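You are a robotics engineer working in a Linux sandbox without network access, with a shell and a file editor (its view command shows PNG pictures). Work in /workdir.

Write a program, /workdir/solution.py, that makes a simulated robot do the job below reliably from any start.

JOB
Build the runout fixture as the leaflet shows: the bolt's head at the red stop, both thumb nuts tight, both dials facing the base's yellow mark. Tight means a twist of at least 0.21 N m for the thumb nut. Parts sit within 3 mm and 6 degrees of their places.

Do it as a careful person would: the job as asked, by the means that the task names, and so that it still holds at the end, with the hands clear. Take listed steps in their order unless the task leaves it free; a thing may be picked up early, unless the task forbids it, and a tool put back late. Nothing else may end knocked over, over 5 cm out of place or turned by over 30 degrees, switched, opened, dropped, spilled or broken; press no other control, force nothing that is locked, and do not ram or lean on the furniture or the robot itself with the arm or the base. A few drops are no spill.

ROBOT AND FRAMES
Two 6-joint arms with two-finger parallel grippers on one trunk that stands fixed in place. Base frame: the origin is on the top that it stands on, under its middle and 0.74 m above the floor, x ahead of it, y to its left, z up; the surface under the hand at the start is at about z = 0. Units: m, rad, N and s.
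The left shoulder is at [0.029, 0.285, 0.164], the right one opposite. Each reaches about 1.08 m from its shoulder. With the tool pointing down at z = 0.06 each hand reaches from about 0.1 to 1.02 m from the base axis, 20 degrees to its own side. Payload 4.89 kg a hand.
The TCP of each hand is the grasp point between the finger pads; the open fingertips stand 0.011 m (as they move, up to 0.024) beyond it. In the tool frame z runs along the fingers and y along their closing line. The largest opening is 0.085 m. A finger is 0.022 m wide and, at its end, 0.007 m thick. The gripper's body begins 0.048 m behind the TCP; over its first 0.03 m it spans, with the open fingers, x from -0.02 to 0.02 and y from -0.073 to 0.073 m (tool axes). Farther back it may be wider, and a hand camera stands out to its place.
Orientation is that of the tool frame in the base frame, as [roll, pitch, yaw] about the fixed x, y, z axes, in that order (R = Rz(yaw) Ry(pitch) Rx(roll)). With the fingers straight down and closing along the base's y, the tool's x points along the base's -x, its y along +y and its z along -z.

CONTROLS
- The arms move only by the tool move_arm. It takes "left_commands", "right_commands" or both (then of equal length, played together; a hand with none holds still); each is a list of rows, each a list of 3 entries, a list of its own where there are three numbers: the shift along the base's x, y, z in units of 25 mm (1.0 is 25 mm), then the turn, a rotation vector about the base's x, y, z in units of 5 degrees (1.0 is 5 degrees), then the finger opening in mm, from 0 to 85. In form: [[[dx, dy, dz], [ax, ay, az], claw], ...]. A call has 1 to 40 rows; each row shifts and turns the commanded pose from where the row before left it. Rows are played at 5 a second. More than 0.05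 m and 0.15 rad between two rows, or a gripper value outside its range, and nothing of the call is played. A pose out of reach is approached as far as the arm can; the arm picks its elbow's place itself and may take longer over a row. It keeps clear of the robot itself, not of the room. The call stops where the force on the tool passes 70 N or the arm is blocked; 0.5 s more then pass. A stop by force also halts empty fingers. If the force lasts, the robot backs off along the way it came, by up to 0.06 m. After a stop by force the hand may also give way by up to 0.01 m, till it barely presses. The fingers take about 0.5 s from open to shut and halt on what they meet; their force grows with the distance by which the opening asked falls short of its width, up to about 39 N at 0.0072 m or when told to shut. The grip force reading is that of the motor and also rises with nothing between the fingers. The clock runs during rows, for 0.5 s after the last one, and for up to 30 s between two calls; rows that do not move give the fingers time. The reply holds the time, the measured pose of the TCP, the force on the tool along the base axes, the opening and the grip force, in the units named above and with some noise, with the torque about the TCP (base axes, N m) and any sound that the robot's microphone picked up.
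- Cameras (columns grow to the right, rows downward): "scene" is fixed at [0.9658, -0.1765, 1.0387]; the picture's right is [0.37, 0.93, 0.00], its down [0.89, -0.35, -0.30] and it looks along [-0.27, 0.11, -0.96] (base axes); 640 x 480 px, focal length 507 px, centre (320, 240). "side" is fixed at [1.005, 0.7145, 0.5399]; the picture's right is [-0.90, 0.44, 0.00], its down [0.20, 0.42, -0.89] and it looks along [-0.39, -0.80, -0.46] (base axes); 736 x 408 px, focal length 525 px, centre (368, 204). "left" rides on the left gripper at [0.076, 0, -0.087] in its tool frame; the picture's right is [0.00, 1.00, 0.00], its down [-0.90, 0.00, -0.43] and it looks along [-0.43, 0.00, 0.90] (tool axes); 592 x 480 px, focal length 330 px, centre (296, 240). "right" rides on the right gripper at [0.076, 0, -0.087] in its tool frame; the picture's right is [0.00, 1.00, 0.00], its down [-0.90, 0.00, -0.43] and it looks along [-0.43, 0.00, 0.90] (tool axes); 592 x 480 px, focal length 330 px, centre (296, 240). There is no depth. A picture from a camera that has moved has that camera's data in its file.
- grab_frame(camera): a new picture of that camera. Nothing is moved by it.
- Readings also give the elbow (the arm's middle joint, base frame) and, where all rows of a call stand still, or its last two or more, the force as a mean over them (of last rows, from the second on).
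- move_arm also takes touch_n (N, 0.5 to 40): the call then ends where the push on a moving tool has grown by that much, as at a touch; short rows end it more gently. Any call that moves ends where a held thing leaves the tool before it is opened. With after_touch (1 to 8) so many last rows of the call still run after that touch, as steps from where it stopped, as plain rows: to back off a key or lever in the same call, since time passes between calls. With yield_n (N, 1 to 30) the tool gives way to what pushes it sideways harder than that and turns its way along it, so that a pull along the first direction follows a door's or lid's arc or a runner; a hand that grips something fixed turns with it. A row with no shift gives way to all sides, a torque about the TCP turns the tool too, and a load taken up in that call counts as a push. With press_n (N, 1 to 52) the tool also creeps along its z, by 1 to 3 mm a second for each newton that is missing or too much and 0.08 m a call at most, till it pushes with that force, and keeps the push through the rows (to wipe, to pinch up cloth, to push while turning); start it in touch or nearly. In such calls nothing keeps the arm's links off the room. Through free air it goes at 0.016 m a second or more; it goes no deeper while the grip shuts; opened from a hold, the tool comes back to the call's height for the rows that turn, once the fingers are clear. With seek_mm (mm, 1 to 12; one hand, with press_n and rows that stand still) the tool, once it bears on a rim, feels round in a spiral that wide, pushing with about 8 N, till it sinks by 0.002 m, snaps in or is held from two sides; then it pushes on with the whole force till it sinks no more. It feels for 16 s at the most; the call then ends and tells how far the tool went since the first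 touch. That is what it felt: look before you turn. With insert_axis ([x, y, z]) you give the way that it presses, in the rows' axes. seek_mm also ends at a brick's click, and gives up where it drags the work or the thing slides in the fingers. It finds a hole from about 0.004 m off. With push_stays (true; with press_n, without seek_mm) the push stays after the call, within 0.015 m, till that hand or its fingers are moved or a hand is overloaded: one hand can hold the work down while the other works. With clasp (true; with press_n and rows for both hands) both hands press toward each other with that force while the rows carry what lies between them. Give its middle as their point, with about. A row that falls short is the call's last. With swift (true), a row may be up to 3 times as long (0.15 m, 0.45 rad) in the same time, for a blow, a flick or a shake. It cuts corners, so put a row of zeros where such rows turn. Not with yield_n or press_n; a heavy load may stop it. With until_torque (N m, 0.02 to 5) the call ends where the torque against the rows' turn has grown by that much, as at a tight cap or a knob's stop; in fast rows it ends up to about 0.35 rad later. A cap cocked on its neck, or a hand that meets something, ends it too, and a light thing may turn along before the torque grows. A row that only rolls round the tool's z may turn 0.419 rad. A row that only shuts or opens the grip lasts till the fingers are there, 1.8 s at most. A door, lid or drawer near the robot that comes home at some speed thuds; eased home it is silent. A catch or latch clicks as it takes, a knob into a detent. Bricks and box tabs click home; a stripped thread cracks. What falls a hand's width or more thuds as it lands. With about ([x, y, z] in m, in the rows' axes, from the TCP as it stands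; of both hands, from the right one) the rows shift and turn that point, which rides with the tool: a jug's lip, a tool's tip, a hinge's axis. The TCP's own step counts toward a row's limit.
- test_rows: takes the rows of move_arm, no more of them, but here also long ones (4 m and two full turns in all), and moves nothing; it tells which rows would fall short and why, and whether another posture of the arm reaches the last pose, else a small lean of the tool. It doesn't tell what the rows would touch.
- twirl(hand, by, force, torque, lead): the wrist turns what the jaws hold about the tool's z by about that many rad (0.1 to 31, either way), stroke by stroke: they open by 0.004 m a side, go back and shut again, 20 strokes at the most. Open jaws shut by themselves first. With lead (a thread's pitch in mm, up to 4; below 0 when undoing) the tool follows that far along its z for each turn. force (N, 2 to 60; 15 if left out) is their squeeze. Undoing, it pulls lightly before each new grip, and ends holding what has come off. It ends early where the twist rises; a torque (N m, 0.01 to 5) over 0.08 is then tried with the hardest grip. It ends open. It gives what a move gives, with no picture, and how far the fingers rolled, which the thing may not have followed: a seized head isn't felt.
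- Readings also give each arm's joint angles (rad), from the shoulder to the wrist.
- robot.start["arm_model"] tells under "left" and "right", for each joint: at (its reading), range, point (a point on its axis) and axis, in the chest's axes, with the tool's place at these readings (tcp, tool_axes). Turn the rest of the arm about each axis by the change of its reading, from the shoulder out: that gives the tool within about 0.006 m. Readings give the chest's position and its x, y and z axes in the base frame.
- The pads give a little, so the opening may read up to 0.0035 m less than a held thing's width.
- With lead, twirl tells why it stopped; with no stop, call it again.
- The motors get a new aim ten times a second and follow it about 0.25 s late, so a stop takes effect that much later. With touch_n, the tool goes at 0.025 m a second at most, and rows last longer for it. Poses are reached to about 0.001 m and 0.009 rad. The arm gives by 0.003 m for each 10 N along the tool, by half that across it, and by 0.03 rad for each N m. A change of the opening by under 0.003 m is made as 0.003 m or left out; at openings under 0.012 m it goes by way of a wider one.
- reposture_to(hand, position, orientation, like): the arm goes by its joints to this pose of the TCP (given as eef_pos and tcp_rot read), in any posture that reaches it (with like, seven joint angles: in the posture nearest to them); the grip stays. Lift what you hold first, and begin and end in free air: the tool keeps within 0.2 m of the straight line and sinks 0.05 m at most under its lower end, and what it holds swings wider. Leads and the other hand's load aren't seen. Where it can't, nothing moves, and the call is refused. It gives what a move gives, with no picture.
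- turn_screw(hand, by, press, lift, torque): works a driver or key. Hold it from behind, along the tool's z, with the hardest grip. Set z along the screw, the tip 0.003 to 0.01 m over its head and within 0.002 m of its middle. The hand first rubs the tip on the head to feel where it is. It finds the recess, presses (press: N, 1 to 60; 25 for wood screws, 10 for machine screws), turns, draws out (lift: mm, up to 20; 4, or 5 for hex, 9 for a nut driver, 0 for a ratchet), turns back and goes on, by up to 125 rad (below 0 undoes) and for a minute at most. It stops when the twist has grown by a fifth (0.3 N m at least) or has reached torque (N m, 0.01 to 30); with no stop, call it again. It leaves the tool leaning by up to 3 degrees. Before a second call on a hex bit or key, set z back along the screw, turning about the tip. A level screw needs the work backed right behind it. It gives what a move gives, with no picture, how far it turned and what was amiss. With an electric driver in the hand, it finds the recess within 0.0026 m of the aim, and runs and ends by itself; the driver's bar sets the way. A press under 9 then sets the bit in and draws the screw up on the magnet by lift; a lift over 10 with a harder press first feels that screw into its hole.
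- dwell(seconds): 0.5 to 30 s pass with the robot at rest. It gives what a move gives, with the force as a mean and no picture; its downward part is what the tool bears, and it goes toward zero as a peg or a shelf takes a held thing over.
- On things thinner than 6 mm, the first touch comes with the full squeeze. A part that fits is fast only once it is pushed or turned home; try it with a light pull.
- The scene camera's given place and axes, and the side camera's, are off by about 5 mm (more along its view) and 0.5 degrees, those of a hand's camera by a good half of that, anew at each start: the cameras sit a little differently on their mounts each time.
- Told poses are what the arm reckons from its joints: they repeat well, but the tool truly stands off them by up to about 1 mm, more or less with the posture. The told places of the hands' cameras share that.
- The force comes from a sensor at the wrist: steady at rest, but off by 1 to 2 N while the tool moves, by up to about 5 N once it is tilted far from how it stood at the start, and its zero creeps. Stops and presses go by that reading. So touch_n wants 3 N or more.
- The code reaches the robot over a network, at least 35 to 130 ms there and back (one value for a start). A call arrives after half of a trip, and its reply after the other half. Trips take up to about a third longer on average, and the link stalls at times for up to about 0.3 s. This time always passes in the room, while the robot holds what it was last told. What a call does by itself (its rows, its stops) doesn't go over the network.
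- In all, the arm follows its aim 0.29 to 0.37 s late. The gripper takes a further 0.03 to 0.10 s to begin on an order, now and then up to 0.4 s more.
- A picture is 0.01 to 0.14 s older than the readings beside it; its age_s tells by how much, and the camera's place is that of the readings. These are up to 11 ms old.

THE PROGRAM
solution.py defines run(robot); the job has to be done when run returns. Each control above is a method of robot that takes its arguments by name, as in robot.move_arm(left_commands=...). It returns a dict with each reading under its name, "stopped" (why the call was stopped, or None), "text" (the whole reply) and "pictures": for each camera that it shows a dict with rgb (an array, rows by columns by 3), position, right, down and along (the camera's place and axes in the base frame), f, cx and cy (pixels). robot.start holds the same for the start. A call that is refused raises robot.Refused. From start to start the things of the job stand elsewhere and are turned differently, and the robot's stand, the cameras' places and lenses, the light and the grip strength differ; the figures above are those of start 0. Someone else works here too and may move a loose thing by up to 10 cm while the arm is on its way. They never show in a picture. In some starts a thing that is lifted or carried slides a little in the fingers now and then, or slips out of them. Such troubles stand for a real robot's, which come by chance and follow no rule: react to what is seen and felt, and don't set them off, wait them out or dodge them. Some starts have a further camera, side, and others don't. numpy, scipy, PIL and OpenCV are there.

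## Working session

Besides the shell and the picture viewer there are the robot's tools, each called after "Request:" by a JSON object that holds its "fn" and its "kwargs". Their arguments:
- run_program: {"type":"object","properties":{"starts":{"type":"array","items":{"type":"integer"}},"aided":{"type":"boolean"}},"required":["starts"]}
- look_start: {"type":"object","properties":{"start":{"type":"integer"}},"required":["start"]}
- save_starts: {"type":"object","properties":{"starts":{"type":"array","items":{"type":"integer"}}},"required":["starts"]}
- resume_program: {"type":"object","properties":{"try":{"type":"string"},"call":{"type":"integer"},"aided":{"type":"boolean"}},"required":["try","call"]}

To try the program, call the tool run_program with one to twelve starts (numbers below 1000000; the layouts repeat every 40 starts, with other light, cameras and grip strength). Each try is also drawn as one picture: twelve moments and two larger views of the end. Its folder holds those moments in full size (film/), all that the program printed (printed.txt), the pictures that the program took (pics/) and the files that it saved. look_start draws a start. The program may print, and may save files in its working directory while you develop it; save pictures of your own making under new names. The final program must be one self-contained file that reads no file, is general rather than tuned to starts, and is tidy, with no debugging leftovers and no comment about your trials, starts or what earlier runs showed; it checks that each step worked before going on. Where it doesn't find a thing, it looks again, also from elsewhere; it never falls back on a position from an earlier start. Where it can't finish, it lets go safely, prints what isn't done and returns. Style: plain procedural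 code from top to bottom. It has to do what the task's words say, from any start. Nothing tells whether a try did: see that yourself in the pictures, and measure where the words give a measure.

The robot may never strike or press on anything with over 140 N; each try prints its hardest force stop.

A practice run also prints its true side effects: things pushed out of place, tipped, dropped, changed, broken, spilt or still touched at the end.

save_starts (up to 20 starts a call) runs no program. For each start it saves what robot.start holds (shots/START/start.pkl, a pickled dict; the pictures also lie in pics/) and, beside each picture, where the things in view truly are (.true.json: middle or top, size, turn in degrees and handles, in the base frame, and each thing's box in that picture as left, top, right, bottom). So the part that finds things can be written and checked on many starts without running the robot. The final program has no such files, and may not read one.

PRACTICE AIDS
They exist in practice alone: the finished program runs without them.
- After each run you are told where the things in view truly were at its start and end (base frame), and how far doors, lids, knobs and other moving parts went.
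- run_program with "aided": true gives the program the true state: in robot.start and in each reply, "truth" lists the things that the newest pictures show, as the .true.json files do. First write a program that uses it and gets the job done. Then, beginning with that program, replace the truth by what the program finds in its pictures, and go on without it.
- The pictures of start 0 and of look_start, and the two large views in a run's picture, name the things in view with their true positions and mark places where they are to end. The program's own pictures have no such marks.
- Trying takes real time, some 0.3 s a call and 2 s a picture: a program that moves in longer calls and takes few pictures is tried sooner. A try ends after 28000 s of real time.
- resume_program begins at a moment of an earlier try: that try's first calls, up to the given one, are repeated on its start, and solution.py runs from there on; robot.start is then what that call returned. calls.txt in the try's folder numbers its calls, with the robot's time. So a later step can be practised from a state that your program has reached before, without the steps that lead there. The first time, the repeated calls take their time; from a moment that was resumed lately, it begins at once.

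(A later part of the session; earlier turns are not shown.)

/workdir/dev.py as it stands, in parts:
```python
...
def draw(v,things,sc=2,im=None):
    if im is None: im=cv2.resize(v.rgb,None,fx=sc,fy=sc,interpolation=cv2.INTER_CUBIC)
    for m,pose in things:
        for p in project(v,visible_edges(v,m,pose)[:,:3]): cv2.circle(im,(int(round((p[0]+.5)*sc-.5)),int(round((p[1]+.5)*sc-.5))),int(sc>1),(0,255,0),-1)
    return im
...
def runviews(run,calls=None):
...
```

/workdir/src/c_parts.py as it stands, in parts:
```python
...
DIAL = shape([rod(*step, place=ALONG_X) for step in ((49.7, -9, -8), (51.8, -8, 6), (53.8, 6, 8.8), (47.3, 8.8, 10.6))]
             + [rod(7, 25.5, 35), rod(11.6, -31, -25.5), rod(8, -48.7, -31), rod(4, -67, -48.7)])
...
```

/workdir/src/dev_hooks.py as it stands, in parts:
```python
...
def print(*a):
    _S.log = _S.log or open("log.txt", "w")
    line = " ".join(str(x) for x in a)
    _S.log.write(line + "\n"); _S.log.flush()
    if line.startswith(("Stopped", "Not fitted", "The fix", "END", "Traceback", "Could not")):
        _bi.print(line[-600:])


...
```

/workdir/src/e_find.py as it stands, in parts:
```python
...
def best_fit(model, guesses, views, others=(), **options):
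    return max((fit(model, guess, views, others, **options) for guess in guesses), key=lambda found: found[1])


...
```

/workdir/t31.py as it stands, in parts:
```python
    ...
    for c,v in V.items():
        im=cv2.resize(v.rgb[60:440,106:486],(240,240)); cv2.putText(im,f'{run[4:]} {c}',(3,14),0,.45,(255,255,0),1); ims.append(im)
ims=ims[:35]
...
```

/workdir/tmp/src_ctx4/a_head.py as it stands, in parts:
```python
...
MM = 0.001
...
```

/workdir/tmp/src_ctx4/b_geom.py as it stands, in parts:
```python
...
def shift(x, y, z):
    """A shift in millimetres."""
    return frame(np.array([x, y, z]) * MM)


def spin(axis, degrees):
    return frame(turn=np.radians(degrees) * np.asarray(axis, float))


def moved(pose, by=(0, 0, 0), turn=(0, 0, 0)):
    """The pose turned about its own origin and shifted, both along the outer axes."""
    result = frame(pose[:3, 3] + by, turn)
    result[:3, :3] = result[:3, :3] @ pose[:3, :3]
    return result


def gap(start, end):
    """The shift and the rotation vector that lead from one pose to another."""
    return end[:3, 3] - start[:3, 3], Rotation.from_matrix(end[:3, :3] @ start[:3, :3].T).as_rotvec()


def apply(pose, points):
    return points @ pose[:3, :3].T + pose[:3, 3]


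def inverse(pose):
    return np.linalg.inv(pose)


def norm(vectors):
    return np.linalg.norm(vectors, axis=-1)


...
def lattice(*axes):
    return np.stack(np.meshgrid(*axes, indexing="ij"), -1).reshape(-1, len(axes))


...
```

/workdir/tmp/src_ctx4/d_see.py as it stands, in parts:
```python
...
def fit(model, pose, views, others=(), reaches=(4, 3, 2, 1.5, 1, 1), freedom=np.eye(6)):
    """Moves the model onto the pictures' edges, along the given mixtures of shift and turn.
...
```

View /workdir/tmp/a.png

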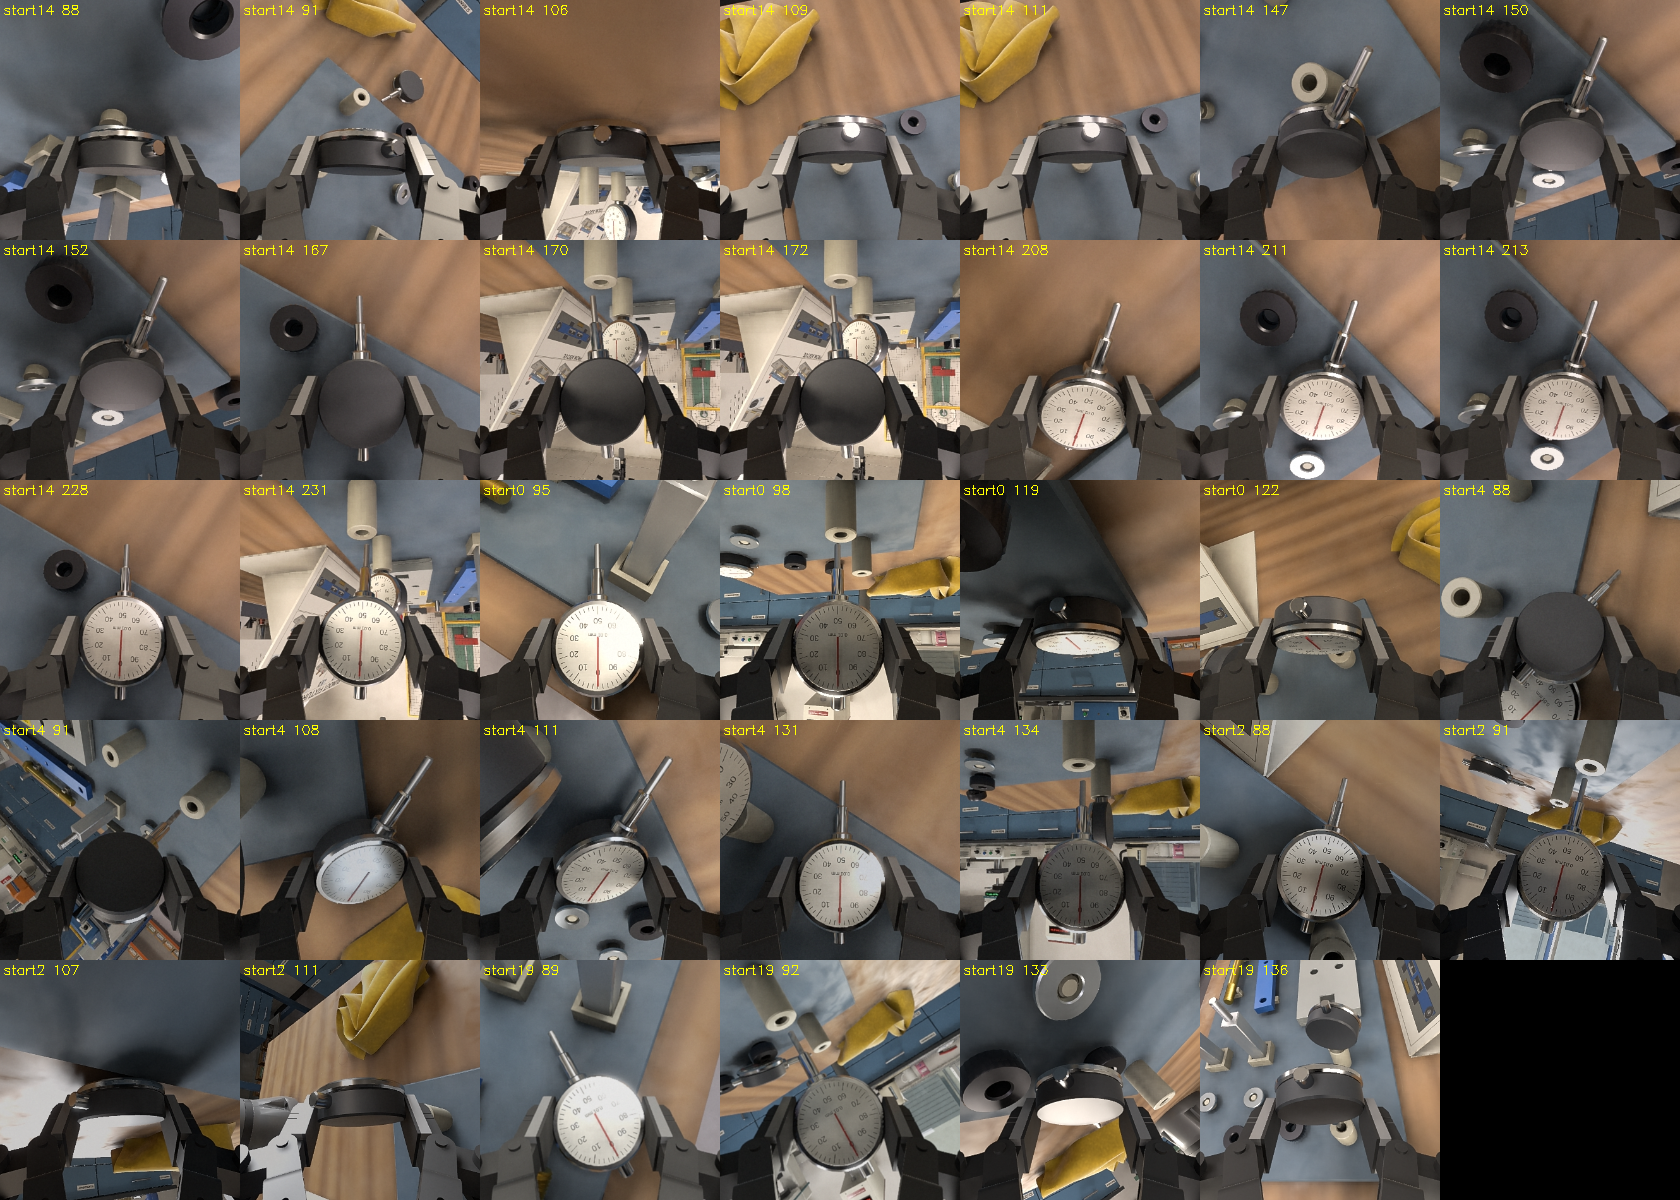

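```bash
cd /workdir && cat > t32.py <<'E'
from dev import *
STEM=Record(solids=DIAL.solids,radius=DIAL.radius,edges=DIAL.edges[norm(DIAL.edges[:,1:3])>27.5*MM])
SL=np.eye(6)[[0,2,4]]
def inhand(view,held):
    guesses=[moved(shift(x,0,z)@held,turn=np.radians(t)*Y) for x,z,t in lattice((-4,0,4),(0,4,8),(-10,0,10))]
    pose,s0=best_fit(DIAL,guesses,[view],freedom=SL)
    roll=np.r_[0,0,0,pose[:3,0]][None]
    fits=[(r,*fit(STEM,pose@spin(X,r),[view],(),(2,1.5,1),roll)) for r in range(-15,16,3)]
    r,p,s=max(fits,key=lambda f:f[2]-0.003*abs(f[0]))
    p,s2=fit(DIAL,p,[view],(),(2,1.5,1,1),np.vstack([SL,roll]))
    return p,s0,s,s2,[round(f[2]*100) for f in fits]
ims=[]
for run in sys.argv[1:]:
    V=runviews(run,lambda d:d['load']=='dial' and d['width']>40); last=None
    for c,v in V.items():
        if last is None or c-last>6: held=inverse(v.d.grip); print()
        last=c
        v.pose=v.d.mount; t=time.time(); p,s0,s,s2,sc=inhand(v,held)
        tip=lambda q:apply(q,np.array([0,0,-.067]))
        B=held; R=B[:3,:3]
        print(run[4:],c,'s %.2f %.2f %.2f'%(s0,s,s2),'centre',R.T@(p[:3,3]-B[:3,3])*1000,'tip',R.T@(tip(p)-tip(B))*1000,'rot',np.degrees(R.T@gap(B,p)[1]),sc,'%.1fs'%(time.time()-t))
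        im=draw(v,[(DIAL,p)],1,v.rgb.copy()); im=cv2.resize(im[60:440,106:486],(300,300)); cv2.putText(im,f'{run[4:]} {c}',(3,14),0,.45,(255,255,0),1); ims.append(im)
ims=ims[:24]
ims+=[ims[0]*0]*(-len(ims)%6)
Image.fromarray(np.vstack([np.hstack(ims[i:i+6]) for i in range(0,len(ims),6)])).save('tmp/a.png')
E
python t32.py 019_start14 019_start0 019_start4 019_start2 019_start19 019_start8
```

```text
start14 88 s 0.44 0.34 0.45 centre [ 1.  -0.5 -0.9] tip [ 3.   0.3 -0.9] rot [ 0.7 -1.8  1. ] [7, 21, 13, 14, 25, 34, 24, 10, 9, 4, 5] 0.3s
start14 91 s 0.44 0.33 0.44 centre [ 0.8 -0.8 -1.4] tip [ 2.2 -2.3 -1.4] rot [-1.3 -1.2  0.7] [8, 12, 11, 18, 33, 29, 20, 14, 13, 9, 4] 0.3s

start14 106 s 0.39 0.38 0.40 centre [-0.9 -0.  -0.1] tip [-1.   1.7 -0. ] rot [ 1.5  0.1 -0. ] [11, 12, 15, 11, 12, 27, 38, 11, 11, 13, 13] 0.3s
start14 109 s 0.38 0.24 0.41 centre [ 2.5 -0.  -5.5] tip [ 1.5  8.4 -4.9] rot [ 7.2  0.9 -0.1] [10, 7, 10, 9, 19, 10, 11, 24, 19, 13, 11] 0.3s
start14 111 s 0.38 0.24 0.42 centre [ 2.5 -0.  -5.5] tip [ 1.5  8.3 -5. ] rot [ 7.1  0.8 -0.1] [8, 7, 9, 10, 19, 10, 12, 24, 20, 14, 9] 0.3s

start14 147 s 0.45 0.26 0.44 centre [-0.4 -0.2 -0.8] tip [ 0.6 -0.4 -0.8] rot [-0.2 -0.9  0.2] [8, 9, 12, 13, 21, 26, 18, 13, 14, 13, 9] 0.3s
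start14 150 s 0.43 0.27 0.43 centre [ 5.7 -0.1 -0.5] tip [ 9.3 -0.5 -0.4] rot [-0.4 -3.1  0.8] [11, 13, 14, 15, 22, 27, 19, 15, 12, 10, 8] 0.4s
start14 152 s 0.43 0.26 0.43 centre [ 5.9 -0.1 -0.2] tip [ 9.5 -0.5 -0.1] rot [-0.4 -3.1  0.8] [12, 13, 16, 16, 20, 26, 21, 15, 12, 12, 9] 0.3s

start14 167 s 0.39 0.32 0.40 centre [-0.6  0.  -0.6] tip [-1.4  0.6 -0.6] rot [ 0.5  0.6 -0. ] [9, 14, 18, 21, 33, 32, 19, 18, 12, 7, 7] 0.4s
start14 170 s 0.42 0.31 0.45 centre [-0.2  0.  -1.5] tip [ 0.5 -3.2 -1.5] rot [-2.7 -0.6 -0. ] [17, 22, 24, 29, 31, 22, 15, 15, 17, 14, 11] 0.3s
start14 172 s 0.42 0.30 0.45 centre [ 0.2  0.  -1.4] tip [ 1.2 -7.6 -1. ] rot [-6.6 -0.8 -0. ] [23, 24, 25, 30, 28, 24, 14, 16, 18, 15, 10] 0.3s

start14 208 s 0.51 0.35 0.52 centre [-0.8 -0.   0.1] tip [-1.7 -0.3  0.2] rot [-0.3  0.7  0.2] [6, 7, 11, 14, 23, 35, 19, 13, 11, 9, 8] 0.3s
start14 211 s 0.47 0.34 0.47 centre [-8.2 -0.   0.1] tip [-7.3  0.1  0.1] rot [ 0.1 -0.7 -0.2] [9, 9, 13, 13, 26, 34, 25, 16, 12, 10, 9] 0.3s
start14 213 s 0.47 0.33 0.47 centre [-8.2 -0.   0.1] tip [-7.4  0.1  0.1] rot [ 0.1 -0.7 -0.2] [9, 10, 13, 13, 21, 33, 24, 15, 12, 9, 8] 0.3s

start14 228 s 0.46 0.30 0.52 centre [ 1.4  0.  -0.7] tip [-2.6 -2.8 -0.5] rot [-2.4  3.4  0.1] [12, 13, 16, 25, 30, 20, 16, 14, 13, 9, 6] 0.3s
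start14 231 s 0.48 0.39 0.55 centre [ 2.   0.  -0.9] tip [-0.4 -4.1 -0.7] rot [-3.5  2.1  0.1] [18, 19, 20, 28, 39, 26, 15, 11, 14, 12, 9] 0.3s

start0 95 s 0.50 0.38 0.50 centre [ 0.5  0.  -1.9] tip [ 0.8  0.2 -1.9] rot [ 0.2 -0.2  0. ] [14, 14, 15, 22, 29, 38, 25, 22, 15, 10, 5] 0.3s
start0 98 s 0.53 0.49 0.53 centre [-0.2  0.  -2.9] tip [-0.2  0.2 -2.9] rot [ 0.1  0.  -0. ] [16, 18, 16, 21, 24, 49, 25, 20, 17, 15, 10] 0.3s

start0 119 s 0.60 0.40 0.61 centre [ 0.8 -0.  -0.1] tip [ 1.2 -0.5 -0.1] rot [-0.4 -0.4  0.1] [16, 21, 20, 17, 31, 40, 15, 11, 11, 18, 17] 0.3s
start0 122 s 0.61 0.37 0.61 centre [ 0.6 -0.2 -0.6] tip [ 0.9 -0.3 -0.6] rot [-0.1 -0.3  0.1] [15, 21, 15, 12, 35, 37, 14, 10, 13, 12, 6] 0.3s

start4 88 s 0.41 0.31 0.43 centre [-1.9  0.2  0.2] tip [-0.7 -2.7  0.2] rot [-2.5 -1.   1. ] [15, 17, 19, 27, 31, 25, 20, 16, 12, 11, 9] 0.3s
start4 91 s 0.49 0.45 0.54 centre [-1.8  0.2  0.2] tip [ 0.1 -4.6  0.4] rot [-4.2 -1.6  1.5] [14, 14, 24, 21, 45, 24, 17, 18, 8, 7, 6] 0.3s

start4 108 s 0.25 0.30 0.25 centre [-8.6 -3.3  5.7] tip [-19.9  -4.1   6.7] rot [-0.2  9.8  5.7] [9, 15, 15, 19, 23, 30, 20, 18, 16, 13, 12] 0.3s
start4 111 s 0.26 0.32 0.27 centre [-7.6 -3.   5.1] tip [-17.1  -3.6   5.8] rot [-0.2  8.2  4.7] [10, 14, 18, 19, 22, 32, 20, 17, 14, 17, 13] 0.3s

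start4 131 s 0.46 0.28 0.51 centre [ 3.7  0.  -1.3] tip [-1.1 -0.5 -1.1] rot [-0.4  4.1  0. ] [8, 13, 14, 18, 26, 28, 21, 18, 12, 9, 9] 0.3s
start4 134 s 0.47 0.28 0.49 centre [ 3.7  0.  -1.2] tip [-2.1 -6.  -0.7] rot [-5.1  5.   0.2] [17, 20, 22, 28, 27, 25, 20, 14, 11, 10, 9] 0.3s

start2 88 s 0.53 0.46 0.56 centre [-0.4  0.2 -0.8] tip [-1.   0.9 -0.8] rot [0.6 0.5 0.1] [7, 11, 18, 18, 26, 46, 32, 19, 13, 12, 6] 0.3s
start2 91 s 0.53 0.48 0.54 centre [-2.1  0.3 -1.2] tip [-2.1  0.7 -1.2] rot [0.3 0.  0. ] [11, 11, 15, 16, 25, 48, 32, 19, 18, 12, 12] 0.3s

start2 107 s 0.42 0.21 0.40 centre [-1.3  1.2 -1.2] tip [-1.9 18.   1. ] rot [14.5  0.5  0.4] [0, 0, 0, 4, 5, 8, 8, 6, 11, 19, 21] 0.3s
start2 111 s 0.39 0.22 0.40 centre [-0.   4.1 -4.1] tip [-1.7 11.  -3.7] rot [5.9 1.3 1.2] [0, 5, 5, 4, 14, 17, 20, 22, 12, 18, 23] 0.3s

start19 89 s 0.44 0.31 0.45 centre [-1.9 -0.  -0.1] tip [-1.7 -0.2 -0.1] rot [-0.1 -0.2  0.1] [8, 12, 15, 16, 29, 31, 24, 16, 10, 7, 7] 0.3s
start19 92 s 0.45 0.42 0.51 centre [-0.9 -0.1 -0.3] tip [-1.4 -1.  -0.2] rot [-0.7  0.5 -0.3] [14, 14, 17, 15, 12, 42, 22, 15, 17, 12, 9] 0.3s

start19 133 s 0.40 0.41 0.40 centre [ 0.7  1.6 -5.9] tip [-0.6  1.4 -5.8] rot [-0.1  1.1  0.3] [13, 9, 7, 9, 23, 41, 12, 15, 14, 19, 15] 0.3s
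start19 136 s 0.34 0.38 0.34 centre [ 0.7  1.6 -5.8] tip [-0.4  1.4 -5.8] rot [-0.2  1.   0.3] [11, 11, 11, 10, 24, 38, 12, 11, 13, 16, 13] 0.3s

start8 88 s 0.49 0.33 0.50 centre [1.6 0.  0.1] tip [2.1 0.5 0.1] rot [ 0.4 -0.4  0. ] [7, 7, 10, 12, 18, 33, 17, 10, 12, 12, 8] 0.3s
start8 91 s 0.48 0.29 0.48 centre [1.6 0.  0.2] tip [ 1.9 -0.2  0.2] rot [-0.2 -0.2 -0. ] [7, 11, 13, 14, 20, 29, 23, 14, 12, 9, 6] 0.3s

start8 106 s 0.47 0.33 0.47 centre [3.4 0.  0. ] tip [ 5.4 -0.4  0.1] rot [-0.3 -1.7 -0. ] [10, 14, 8, 10, 21, 33, 13, 7, 9, 15, 10] 0.3s
start8 109 s 0.48 0.44 0.49 centre [ 2.9  0.  -0.5] tip [ 3.7 -0.2 -0.5] rot [-0.2 -0.7 -0. ] [8, 14, 9, 9, 19, 44, 18, 10, 12, 14, 13] 0.3s

start8 126 s 0.54 0.40 0.54 centre [-0.4  0.  -1.4] tip [ 0.3 -0.4 -1.4] rot [-0.4 -0.6 -0. ] [6, 8, 15, 17, 25, 40, 22, 14, 10, 8, 5] 0.3s
start8 129 s 0.52 0.46 0.53 centre [-1.4  0.  -1.6] tip [ 0.8 -0.4 -1.6] rot [-0.3 -1.9 -0. ] [10, 10, 13, 14, 19, 46, 21, 12, 14, 9, 11] 0.3s
start8 131 s 0.50 0.45 0.52 centre [-1.4  0.  -1.6] tip [ 0.8 -0.4 -1.6] rot [-0.3 -1.8 -0. ] [10, 10, 12, 13, 19, 45, 20, 12, 13, 10, 9] 0.4s

start8 484 s 0.53 0.47 0.55 centre [-1.6  0.   0.9] tip [-3.4 -0.5  1. ] rot [-0.4  1.5  0. ] [3, 6, 2, 4, 14, 47, 11, 2, 4, 5, 3] 0.3s
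start8 487 s 0.53 0.34 0.53 centre [-1.6  0.   0.8] tip [-3.   0.   0.8] rot [ 0.   1.2 -0. ] [4, 8, 7, 4, 28, 34, 9, 4, 7, 9, 5] 0.3s

start8 502 s 0.55 0.35 0.56 centre [2.2 0.  0.3] tip [3.2 0.7 0.3] rot [ 0.6 -0.8  0. ] [10, 18, 12, 12, 21, 35, 20, 14, 9, 15, 13] 0.3s

start8 528 s 0.57 0.27 0.59 centre [ 1.9  0.  -0.1] tip [ 3.5  0.9 -0.1] rot [ 0.8 -1.3  0. ] [6, 9, 7, 5, 12, 27, 10, 6, 4, 8, 10] 0.3s
start8 531 s 0.51 0.33 0.51 centre [ 1.7  0.  -0.4] tip [ 2.6 -0.1 -0.4] rot [-0.1 -0.8 -0. ] [4, 3, 4, 6, 12, 33, 11, 5, 3, 6, 4] 0.3s

start8 547 s 0.48 0.13 0.49 centre [ 0.1  0.  -0.1] tip [ 0.6  0.9 -0.1] rot [ 0.7 -0.5  0. ] [5, 3, 3, 9, 10, 13, 3, 4, 5, 6, 4] 0.3s
start8 550 s 0.53 0.33 0.55 centre [0.3 0.  0.3] tip [ 1.1 -0.9  0.3] rot [-0.8 -0.7 -0. ] [5, 7, 5, 7, 32, 33, 6, 6, 8, 7, 9] 0.3s

start8 565 s 0.50 0.36 0.50 centre [2.9 0.  1. ] tip [3.7 0.4 1. ] rot [ 0.3 -0.7  0. ] [16, 15, 13, 13, 15, 36, 17, 16, 9, 15, 9] 0.3s
start8 568 s 0.51 0.43 0.50 centre [ 2.4  0.  -0.1] tip [ 3.2 -0.2 -0.1] rot [-0.2 -0.6 -0. ] [8, 11, 10, 12, 17, 43, 20, 6, 7, 11, 9] 0.3s

start8 583 s 0.43 0.29 0.46 centre [0.1 0.  0.7] tip [ 0.5 -1.1  0.7] rot [-0.9 -0.4 -0. ] [4, 4, 3, 4, 14, 29, 5, 3, 4, 7, 4] 0.3s
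start8 586 s 0.44 0.33 0.44 centre [-0.2  0.  -0.1] tip [ 0.4  0.2 -0. ] rot [ 0.2 -0.5  0. ] [6, 9, 6, 5, 33, 33, 8, 6, 4, 7, 7] 0.3s

start8 601 s 0.59 0.35 0.61 centre [ 0.4  0.  -0.2] tip [ 1.   2.  -0.2] rot [ 1.7 -0.5  0. ] [6, 10, 9, 7, 12, 31, 35, 10, 9, 12, 8] 0.3s
start8 604 s 0.50 0.42 0.53 centre [ 0.2  0.  -0.3] tip [ 0.2  0.9 -0.3] rot [ 0.7 -0.1  0. ] [4, 5, 4, 5, 14, 42, 13, 3, 3, 6, 5] 0.3s

start8 619 s 0.42 0.37 0.46 centre [0.3 0.  1. ] tip [ 0.5 -0.7  1. ] rot [-0.6 -0.2 -0. ] [5, 4, 3, 4, 11, 37, 7, 5, 3, 3, 4] 0.2s
start8 622 s 0.41 0.31 0.41 centre [0. 0. 0.] tip [0.1 0.2 0. ] rot [ 0.2 -0.1  0. ] [5, 8, 6, 5, 31, 31, 10, 4, 5, 9, 6] 0.3s

start8 637 s 0.51 0.26 0.51 centre [ 1.   0.  -2.7] tip [ 0.9 -0.6 -2.7] rot [-0.6  0.1 -0. ] [8, 10, 6, 5, 24, 26, 9, 5, 3, 10, 10] 0.2s
start8 640 s 0.52 0.49 0.53 centre [ 1.5  0.  -1.3] tip [ 2.3 -0.2 -1.3] rot [-0.2 -0.7 -0. ] [5, 6, 2, 2, 14, 49, 7, 2, 2, 6, 4] 0.2s

start8 656 s 0.39 0.09 0.39 centre [0.3 0.  1.2] tip [0.5 0.5 1.2] rot [ 0.4 -0.1  0. ] [4, 3, 3, 5, 9, 9, 8, 6, 6, 6, 5] 0.2s
start8 659 s 0.38 0.33 0.41 centre [0.2 0.  0.4] tip [ 0.2 -0.9  0.4] rot [-0.8  0.   0. ] [8, 8, 5, 6, 31, 33, 6, 5, 7, 5, 7] 0.2s

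start8 674 s 0.57 0.29 0.59 centre [ 2.   0.  -0.2] tip [ 2.6 -1.4 -0.1] rot [-1.2 -0.6 -0. ] [5, 10, 5, 8, 23, 29, 15, 9, 6, 12, 7] 0.3s
start8 677 s 0.48 0.25 0.48 centre [ 1.7  0.  -0.7] tip [ 1.8  0.  -0.7] rot [ 0.  -0.1  0. ] [4, 3, 4, 4, 12, 25, 11, 5, 3, 4, 2] 0.3s

start8 693 s 0.49 0.35 0.49 centre [0.3 0.  0.4] tip [ 0.7 -0.3  0.4] rot [-0.3 -0.4 -0. ] [3, 5, 3, 4, 14, 35, 10, 6, 3, 4, 4] 0.2s
start8 696 s 0.47 0.31 0.48 centre [0.3 0.  0.1] tip [1.1 0.6 0.1] rot [ 0.5 -0.7  0. ] [8, 9, 5, 7, 24, 31, 13, 6, 5, 10, 4] 0.2s

start8 711 s 0.51 0.27 0.50 centre [ 1.1  0.  -2. ] tip [ 0.5 -0.5 -2. ] rot [-0.5  0.5  0. ] [10, 14, 7, 7, 24, 27, 9, 7, 8, 11, 9] 0.2s
start8 714 s 0.53 0.48 0.53 centre [ 1.6  0.  -0.5] tip [ 2.3 -0.3 -0.5] rot [-0.2 -0.6 -0. ] [5, 6, 2, 2, 15, 48, 8, 2, 5, 6, 4] 0.2s

start8 729 s 0.50 0.35 0.51 centre [-0.2  0.  -0.1] tip [-0.2 -0.4 -0.1] rot [-0.3 -0.  -0. ] [3, 4, 3, 5, 12, 35, 14, 5, 4, 3, 4] 0.3s
start8 732 s 0.51 0.33 0.51 centre [-0.1  0.   0. ] tip [ 0.1 -0.1  0. ] rot [-0.  -0.2 -0. ] [6, 9, 5, 7, 30, 33, 11, 5, 5, 7, 6] 0.3s

start8 747 s 0.59 0.36 0.60 centre [2.4 0.  0.1] tip [3.  0.8 0.2] rot [ 0.7 -0.5  0. ] [4, 8, 6, 5, 27, 36, 10, 5, 7, 9, 8] 0.3s
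start8 750 s 0.49 0.34 0.50 centre [ 2.2  0.  -0.1] tip [ 2.4 -0.4 -0.1] rot [-0.3 -0.2 -0. ] [5, 4, 3, 7, 11, 34, 11, 5, 2, 4, 3] 0.3s

start8 766 s 0.51 0.33 0.51 centre [-1.1  0.  -0. ] tip [-0.9 -0.3 -0. ] rot [-0.3 -0.2 -0. ] [2, 4, 3, 4, 13, 33, 10, 4, 3, 7, 4] 0.3s
start8 769 s 0.51 0.34 0.51 centre [-1.1  0.   0.2] tip [-0.7  0.6  0.2] rot [ 0.6 -0.3  0. ] [6, 9, 6, 4, 30, 34, 14, 6, 5, 10, 8] 0.3s

start8 784 s 0.48 0.38 0.49 centre [ 1.7  0.  -1.4] tip [ 1.7 -0.2 -1.4] rot [-0.2 -0.   0. ] [8, 13, 10, 6, 29, 38, 8, 6, 9, 11, 10] 0.3s
start8 787 s 0.50 0.50 0.50 centre [ 1.7  0.  -1. ] tip [ 1.7 -0.2 -1. ] rot [-0.2 -0.  -0. ] [7, 8, 4, 5, 15, 50, 9, 4, 6, 10, 7] 0.3s

start8 803 s 0.48 0.31 0.48 centre [0.4 0.  0.3] tip [ 0.9 -0.5  0.3] rot [-0.4 -0.4 -0. ] [5, 6, 4, 5, 12, 31, 13, 3, 4, 3, 4] 0.3s
start8 806 s 0.49 0.32 0.49 centre [0.1 0.  0. ] tip [3.4 0.8 0.1] rot [ 0.7 -2.9  0. ] [4, 11, 6, 7, 13, 32, 15, 7, 8, 11, 10] 0.3s
start8 808 s 0.52 0.30 0.52 centre [-0.   0.  -0.5] tip [ 3.3  1.  -0.4] rot [ 0.8 -2.9  0. ] [6, 9, 11, 7, 23, 30, 13, 9, 7, 10, 6] 0.3s

start8 823 s 0.57 0.34 0.58 centre [ 1.8  0.  -0.3] tip [ 4.   0.5 -0.2] rot [ 0.4 -1.8  0. ] [7, 8, 5, 7, 34, 34, 12, 8, 9, 12, 7] 0.3s
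start8 826 s 0.47 0.29 0.48 centre [ 1.6  0.  -0.7] tip [ 3.1 -0.3 -0.7] rot [-0.3 -1.3 -0. ] [5, 4, 3, 7, 13, 29, 13, 6, 3, 4, 4] 0.3s

start8 842 s 0.49 0.35 0.50 centre [0.1 0.  0.1] tip [ 0.2 -0.5  0.1] rot [-0.4 -0.1 -0. ] [4, 5, 4, 5, 12, 35, 8, 5, 5, 6, 4] 0.3s
start8 845 s 0.48 0.31 0.49 centre [0.1 0.  0.1] tip [0.3 0.6 0.1] rot [ 0.5 -0.2  0. ] [6, 9, 8, 7, 29, 31, 10, 8, 3, 10, 7] 0.3s

start8 860 s 0.56 0.33 0.58 centre [ 2.1  0.  -0.8] tip [ 2.8  1.4 -0.8] rot [ 1.2 -0.6  0. ] [5, 8, 7, 7, 29, 33, 21, 7, 7, 11, 9] 0.3s
start8 863 s 0.49 0.37 0.50 centre [ 1.9  0.  -1.2] tip [ 2.   0.2 -1.2] rot [ 0.2 -0.1  0. ] [4, 1, 2, 3, 12, 37, 12, 4, 4, 7, 3] 0.3s
start8 865 s 0.48 0.39 0.49 centre [ 2.   0.  -0.9] tip [ 2.2  0.3 -0.9] rot [ 0.2 -0.2  0. ] [3, 3, 2, 5, 12, 39, 10, 3, 3, 8, 6] 0.3s
```

View /workdir/tmp/a.png

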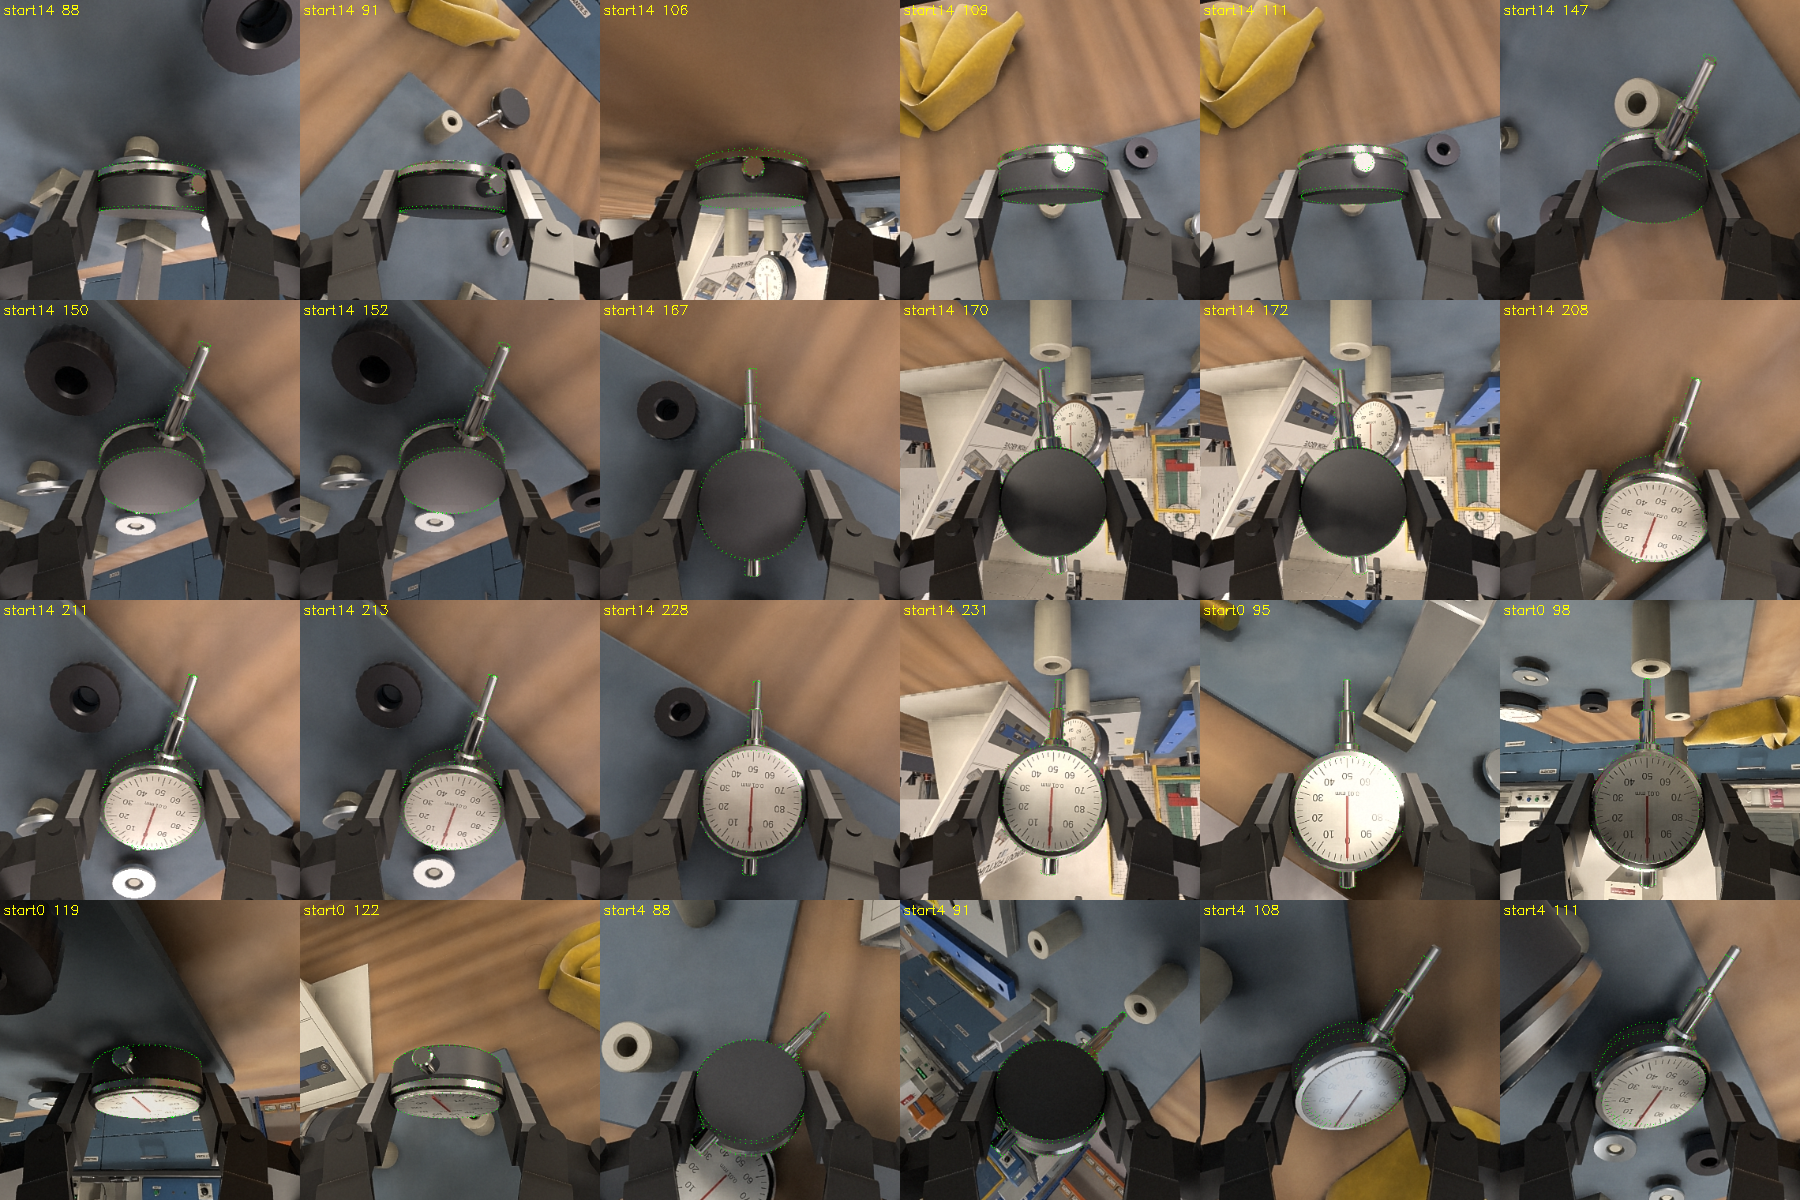

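```bash
cd /workdir && cat > t33.py <<'E'
from dev import *
ims=[]
for run,cs in (('019_start14',(167,170,172,228,231)),('019_start4',(131,134)),('019_start2',(107,111))):
    for c,v in runviews(run,set(cs)).items():
        im=cv2.resize(v.rgb[130:430,221:371],None,fx=2.4,fy=2.4,interpolation=cv2.INTER_CUBIC) if c not in(107,111) else cv2.resize(v.rgb[130:430,196:346],None,fx=2.4,fy=2.4,interpolation=cv2.INTER_CUBIC); im[::6,180]=(0,255,0); cv2.putText(im,f'{run[4:]} {c}',(3,14),0,.45,(255,255,0),1); ims.append(im)
ims.append(ims[0]*0)
Image.fromarray(np.vstack([np.hstack(ims[:5]),np.hstack(ims[5:])])).save('tmp/a.png')
E
python t33.py; grep -A12 "#162 .*located dial" runs/019_start14/log.txt | cut -c1-220;  grep -A9 "#126 .*located dial" runs/019_start4/log.txt | cut -c1-220
```

```text
  #162 t333 located dial at[133.4 318.5  19.5] d[-0.6  0.8 -0.3] r[-0.3 -0.  -1.3] s0.44
plan dial left True 3.1 30.0 60.0 54 70 70 [-6.  0. 14.]
  #164 t337 glance dial at[133.5 319.   18.3] d[ 0.1  0.5 -1.2] r[-0.7 -0.8  0.6] s0.39
  #165 t339 l n7 {'touch_n': 6} at[134.4 316.8  34.8] err[ 0.   0.  -0.2] F[-1.2  0.   0.5] T[ -2. -16.  -7.] g0.0 w70.4  
  #170 t348 slide 0.25 dial at[-5.3  0.  15.7] d[0.4 0.  1.4] r[0. 0. 0.] s0.39
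  #170 t348 slide 0.39 dial at[-5.8  0.  16.4] d[0.  0.  2.1] r[ 0. -1.  0.] s0.40
  #172 t350 slide 0.39 dial at[-5.4  0.  15.7] d[-0.  0. -0.] r[0. 0. 0.] s0.39
  #172 t350 slide 0.39 dial at[-5.5  0.  15.8] d[-0.2  0.   0.1] r[ 0.  -1.3  0. ] s0.40
  #173 t352 l n13 {'touch_n': 4} at[-10.8 330.8 120.7] err[-0.1  0.  38.9] F[ 0.9 -3.  -0.6] T[ 5.  3. -3.] g32.4 w52.8 stopped in row 5 (left hand): the force on the tool changed by as much as was asked; the commanded p
  #173 t352 lowered dial at[-10.8 330.8 120.7] d[-0.1  0.  35.9] r[-0.1 -0.1 -0. ] s36.00
  #174 t355 l n8 {'press_n': 16, 'yield_n': 1.5, 'insert_axis': [0, 0, -1]} at[ -9.3 331.4 119.9] err[ 1.5  0.6 -0.8] F[ 3.2 -2.2 10.4] T[-14.   2.  -1.] g32.8 w52.8  
  #174 t355 pressed dial at[ -9.3 331.4 119.9] d[ 1.4  0.6 35.1] r[-1.2  0.6 -0.1] s0.00
  #175 t364 l n2 {'press_n': 16, 'seek_mm': 5, 'insert_axis': [0, 0, -1]} at[ -9.9 328.7  99.4] err[ -0.6  -2.7 -20.5] F[-0.4 -2.7  0.2] T[ 8. 13. -4.] g30.2 w51.8 stopped in row 2 (left hand): it sank and bears again, o
  #126 t221 located dial at[ 53.7 314.7  15.6] d[0.4 0.3 0.1] r[-1.   3.   0.7] s0.41
plan dial left True 4.1 34.0 60.0 54 70 70 [-9.  0. 18.]
  #128 t226 glance dial at[ 53.  314.2  14.4] d[-0.8 -0.5 -1.2] r[ 0.5 -2.8 -1.2] s0.49
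  #129 t228 l n5 {'touch_n': 6} at[ 55.7 312.9  35.9] err[0.2 0.4 0. ] F[-1.   0.1 -1.7] T[ 6. -7. -5.] g0.1 w70.5  
  #134 t239 slide 0.44 dial at[-10.1  -0.   18.7] d[-0.4  0.   0.4] r[0. 0. 0.] s0.46
  #134 t239 slide 0.44 dial at[-10.   -0.   18.6] d[-0.3  0.   0.3] r[-0.   0.2 -0. ] s0.46
  #135 t242 l n13 {'touch_n': 4} at[-20.5 205.5 100. ] err[-0.1  0.5 20.7] F[ 1.4 -1.3 -0.6] T[-3. -7.  2.] g35.2 w53.6 stopped in row 10 (left hand): the force on the tool changed by as much as was asked; the commanded 
  #135 t242 lowered dial at[-20.5 205.5 100. ] d[-0.1  0.5 17.7] r[-0.   0.   0.1] s36.00
  #136 t244 l n8 {'press_n': 16, 'yield_n': 1.5, 'insert_axis': [0, 0, -1]} at[-19.  205.3  83.3] err[  1.5  -0.2 -16.7] F[-4.6  1.3 15. ] T[4. 1. 0.] g35.3 w53.6  
  #136 t244 pressed dial at[-19.  205.3  83.3] d[1.4 0.3 1. ] r[ 0.3 -0.3  0.1] s0.00
```

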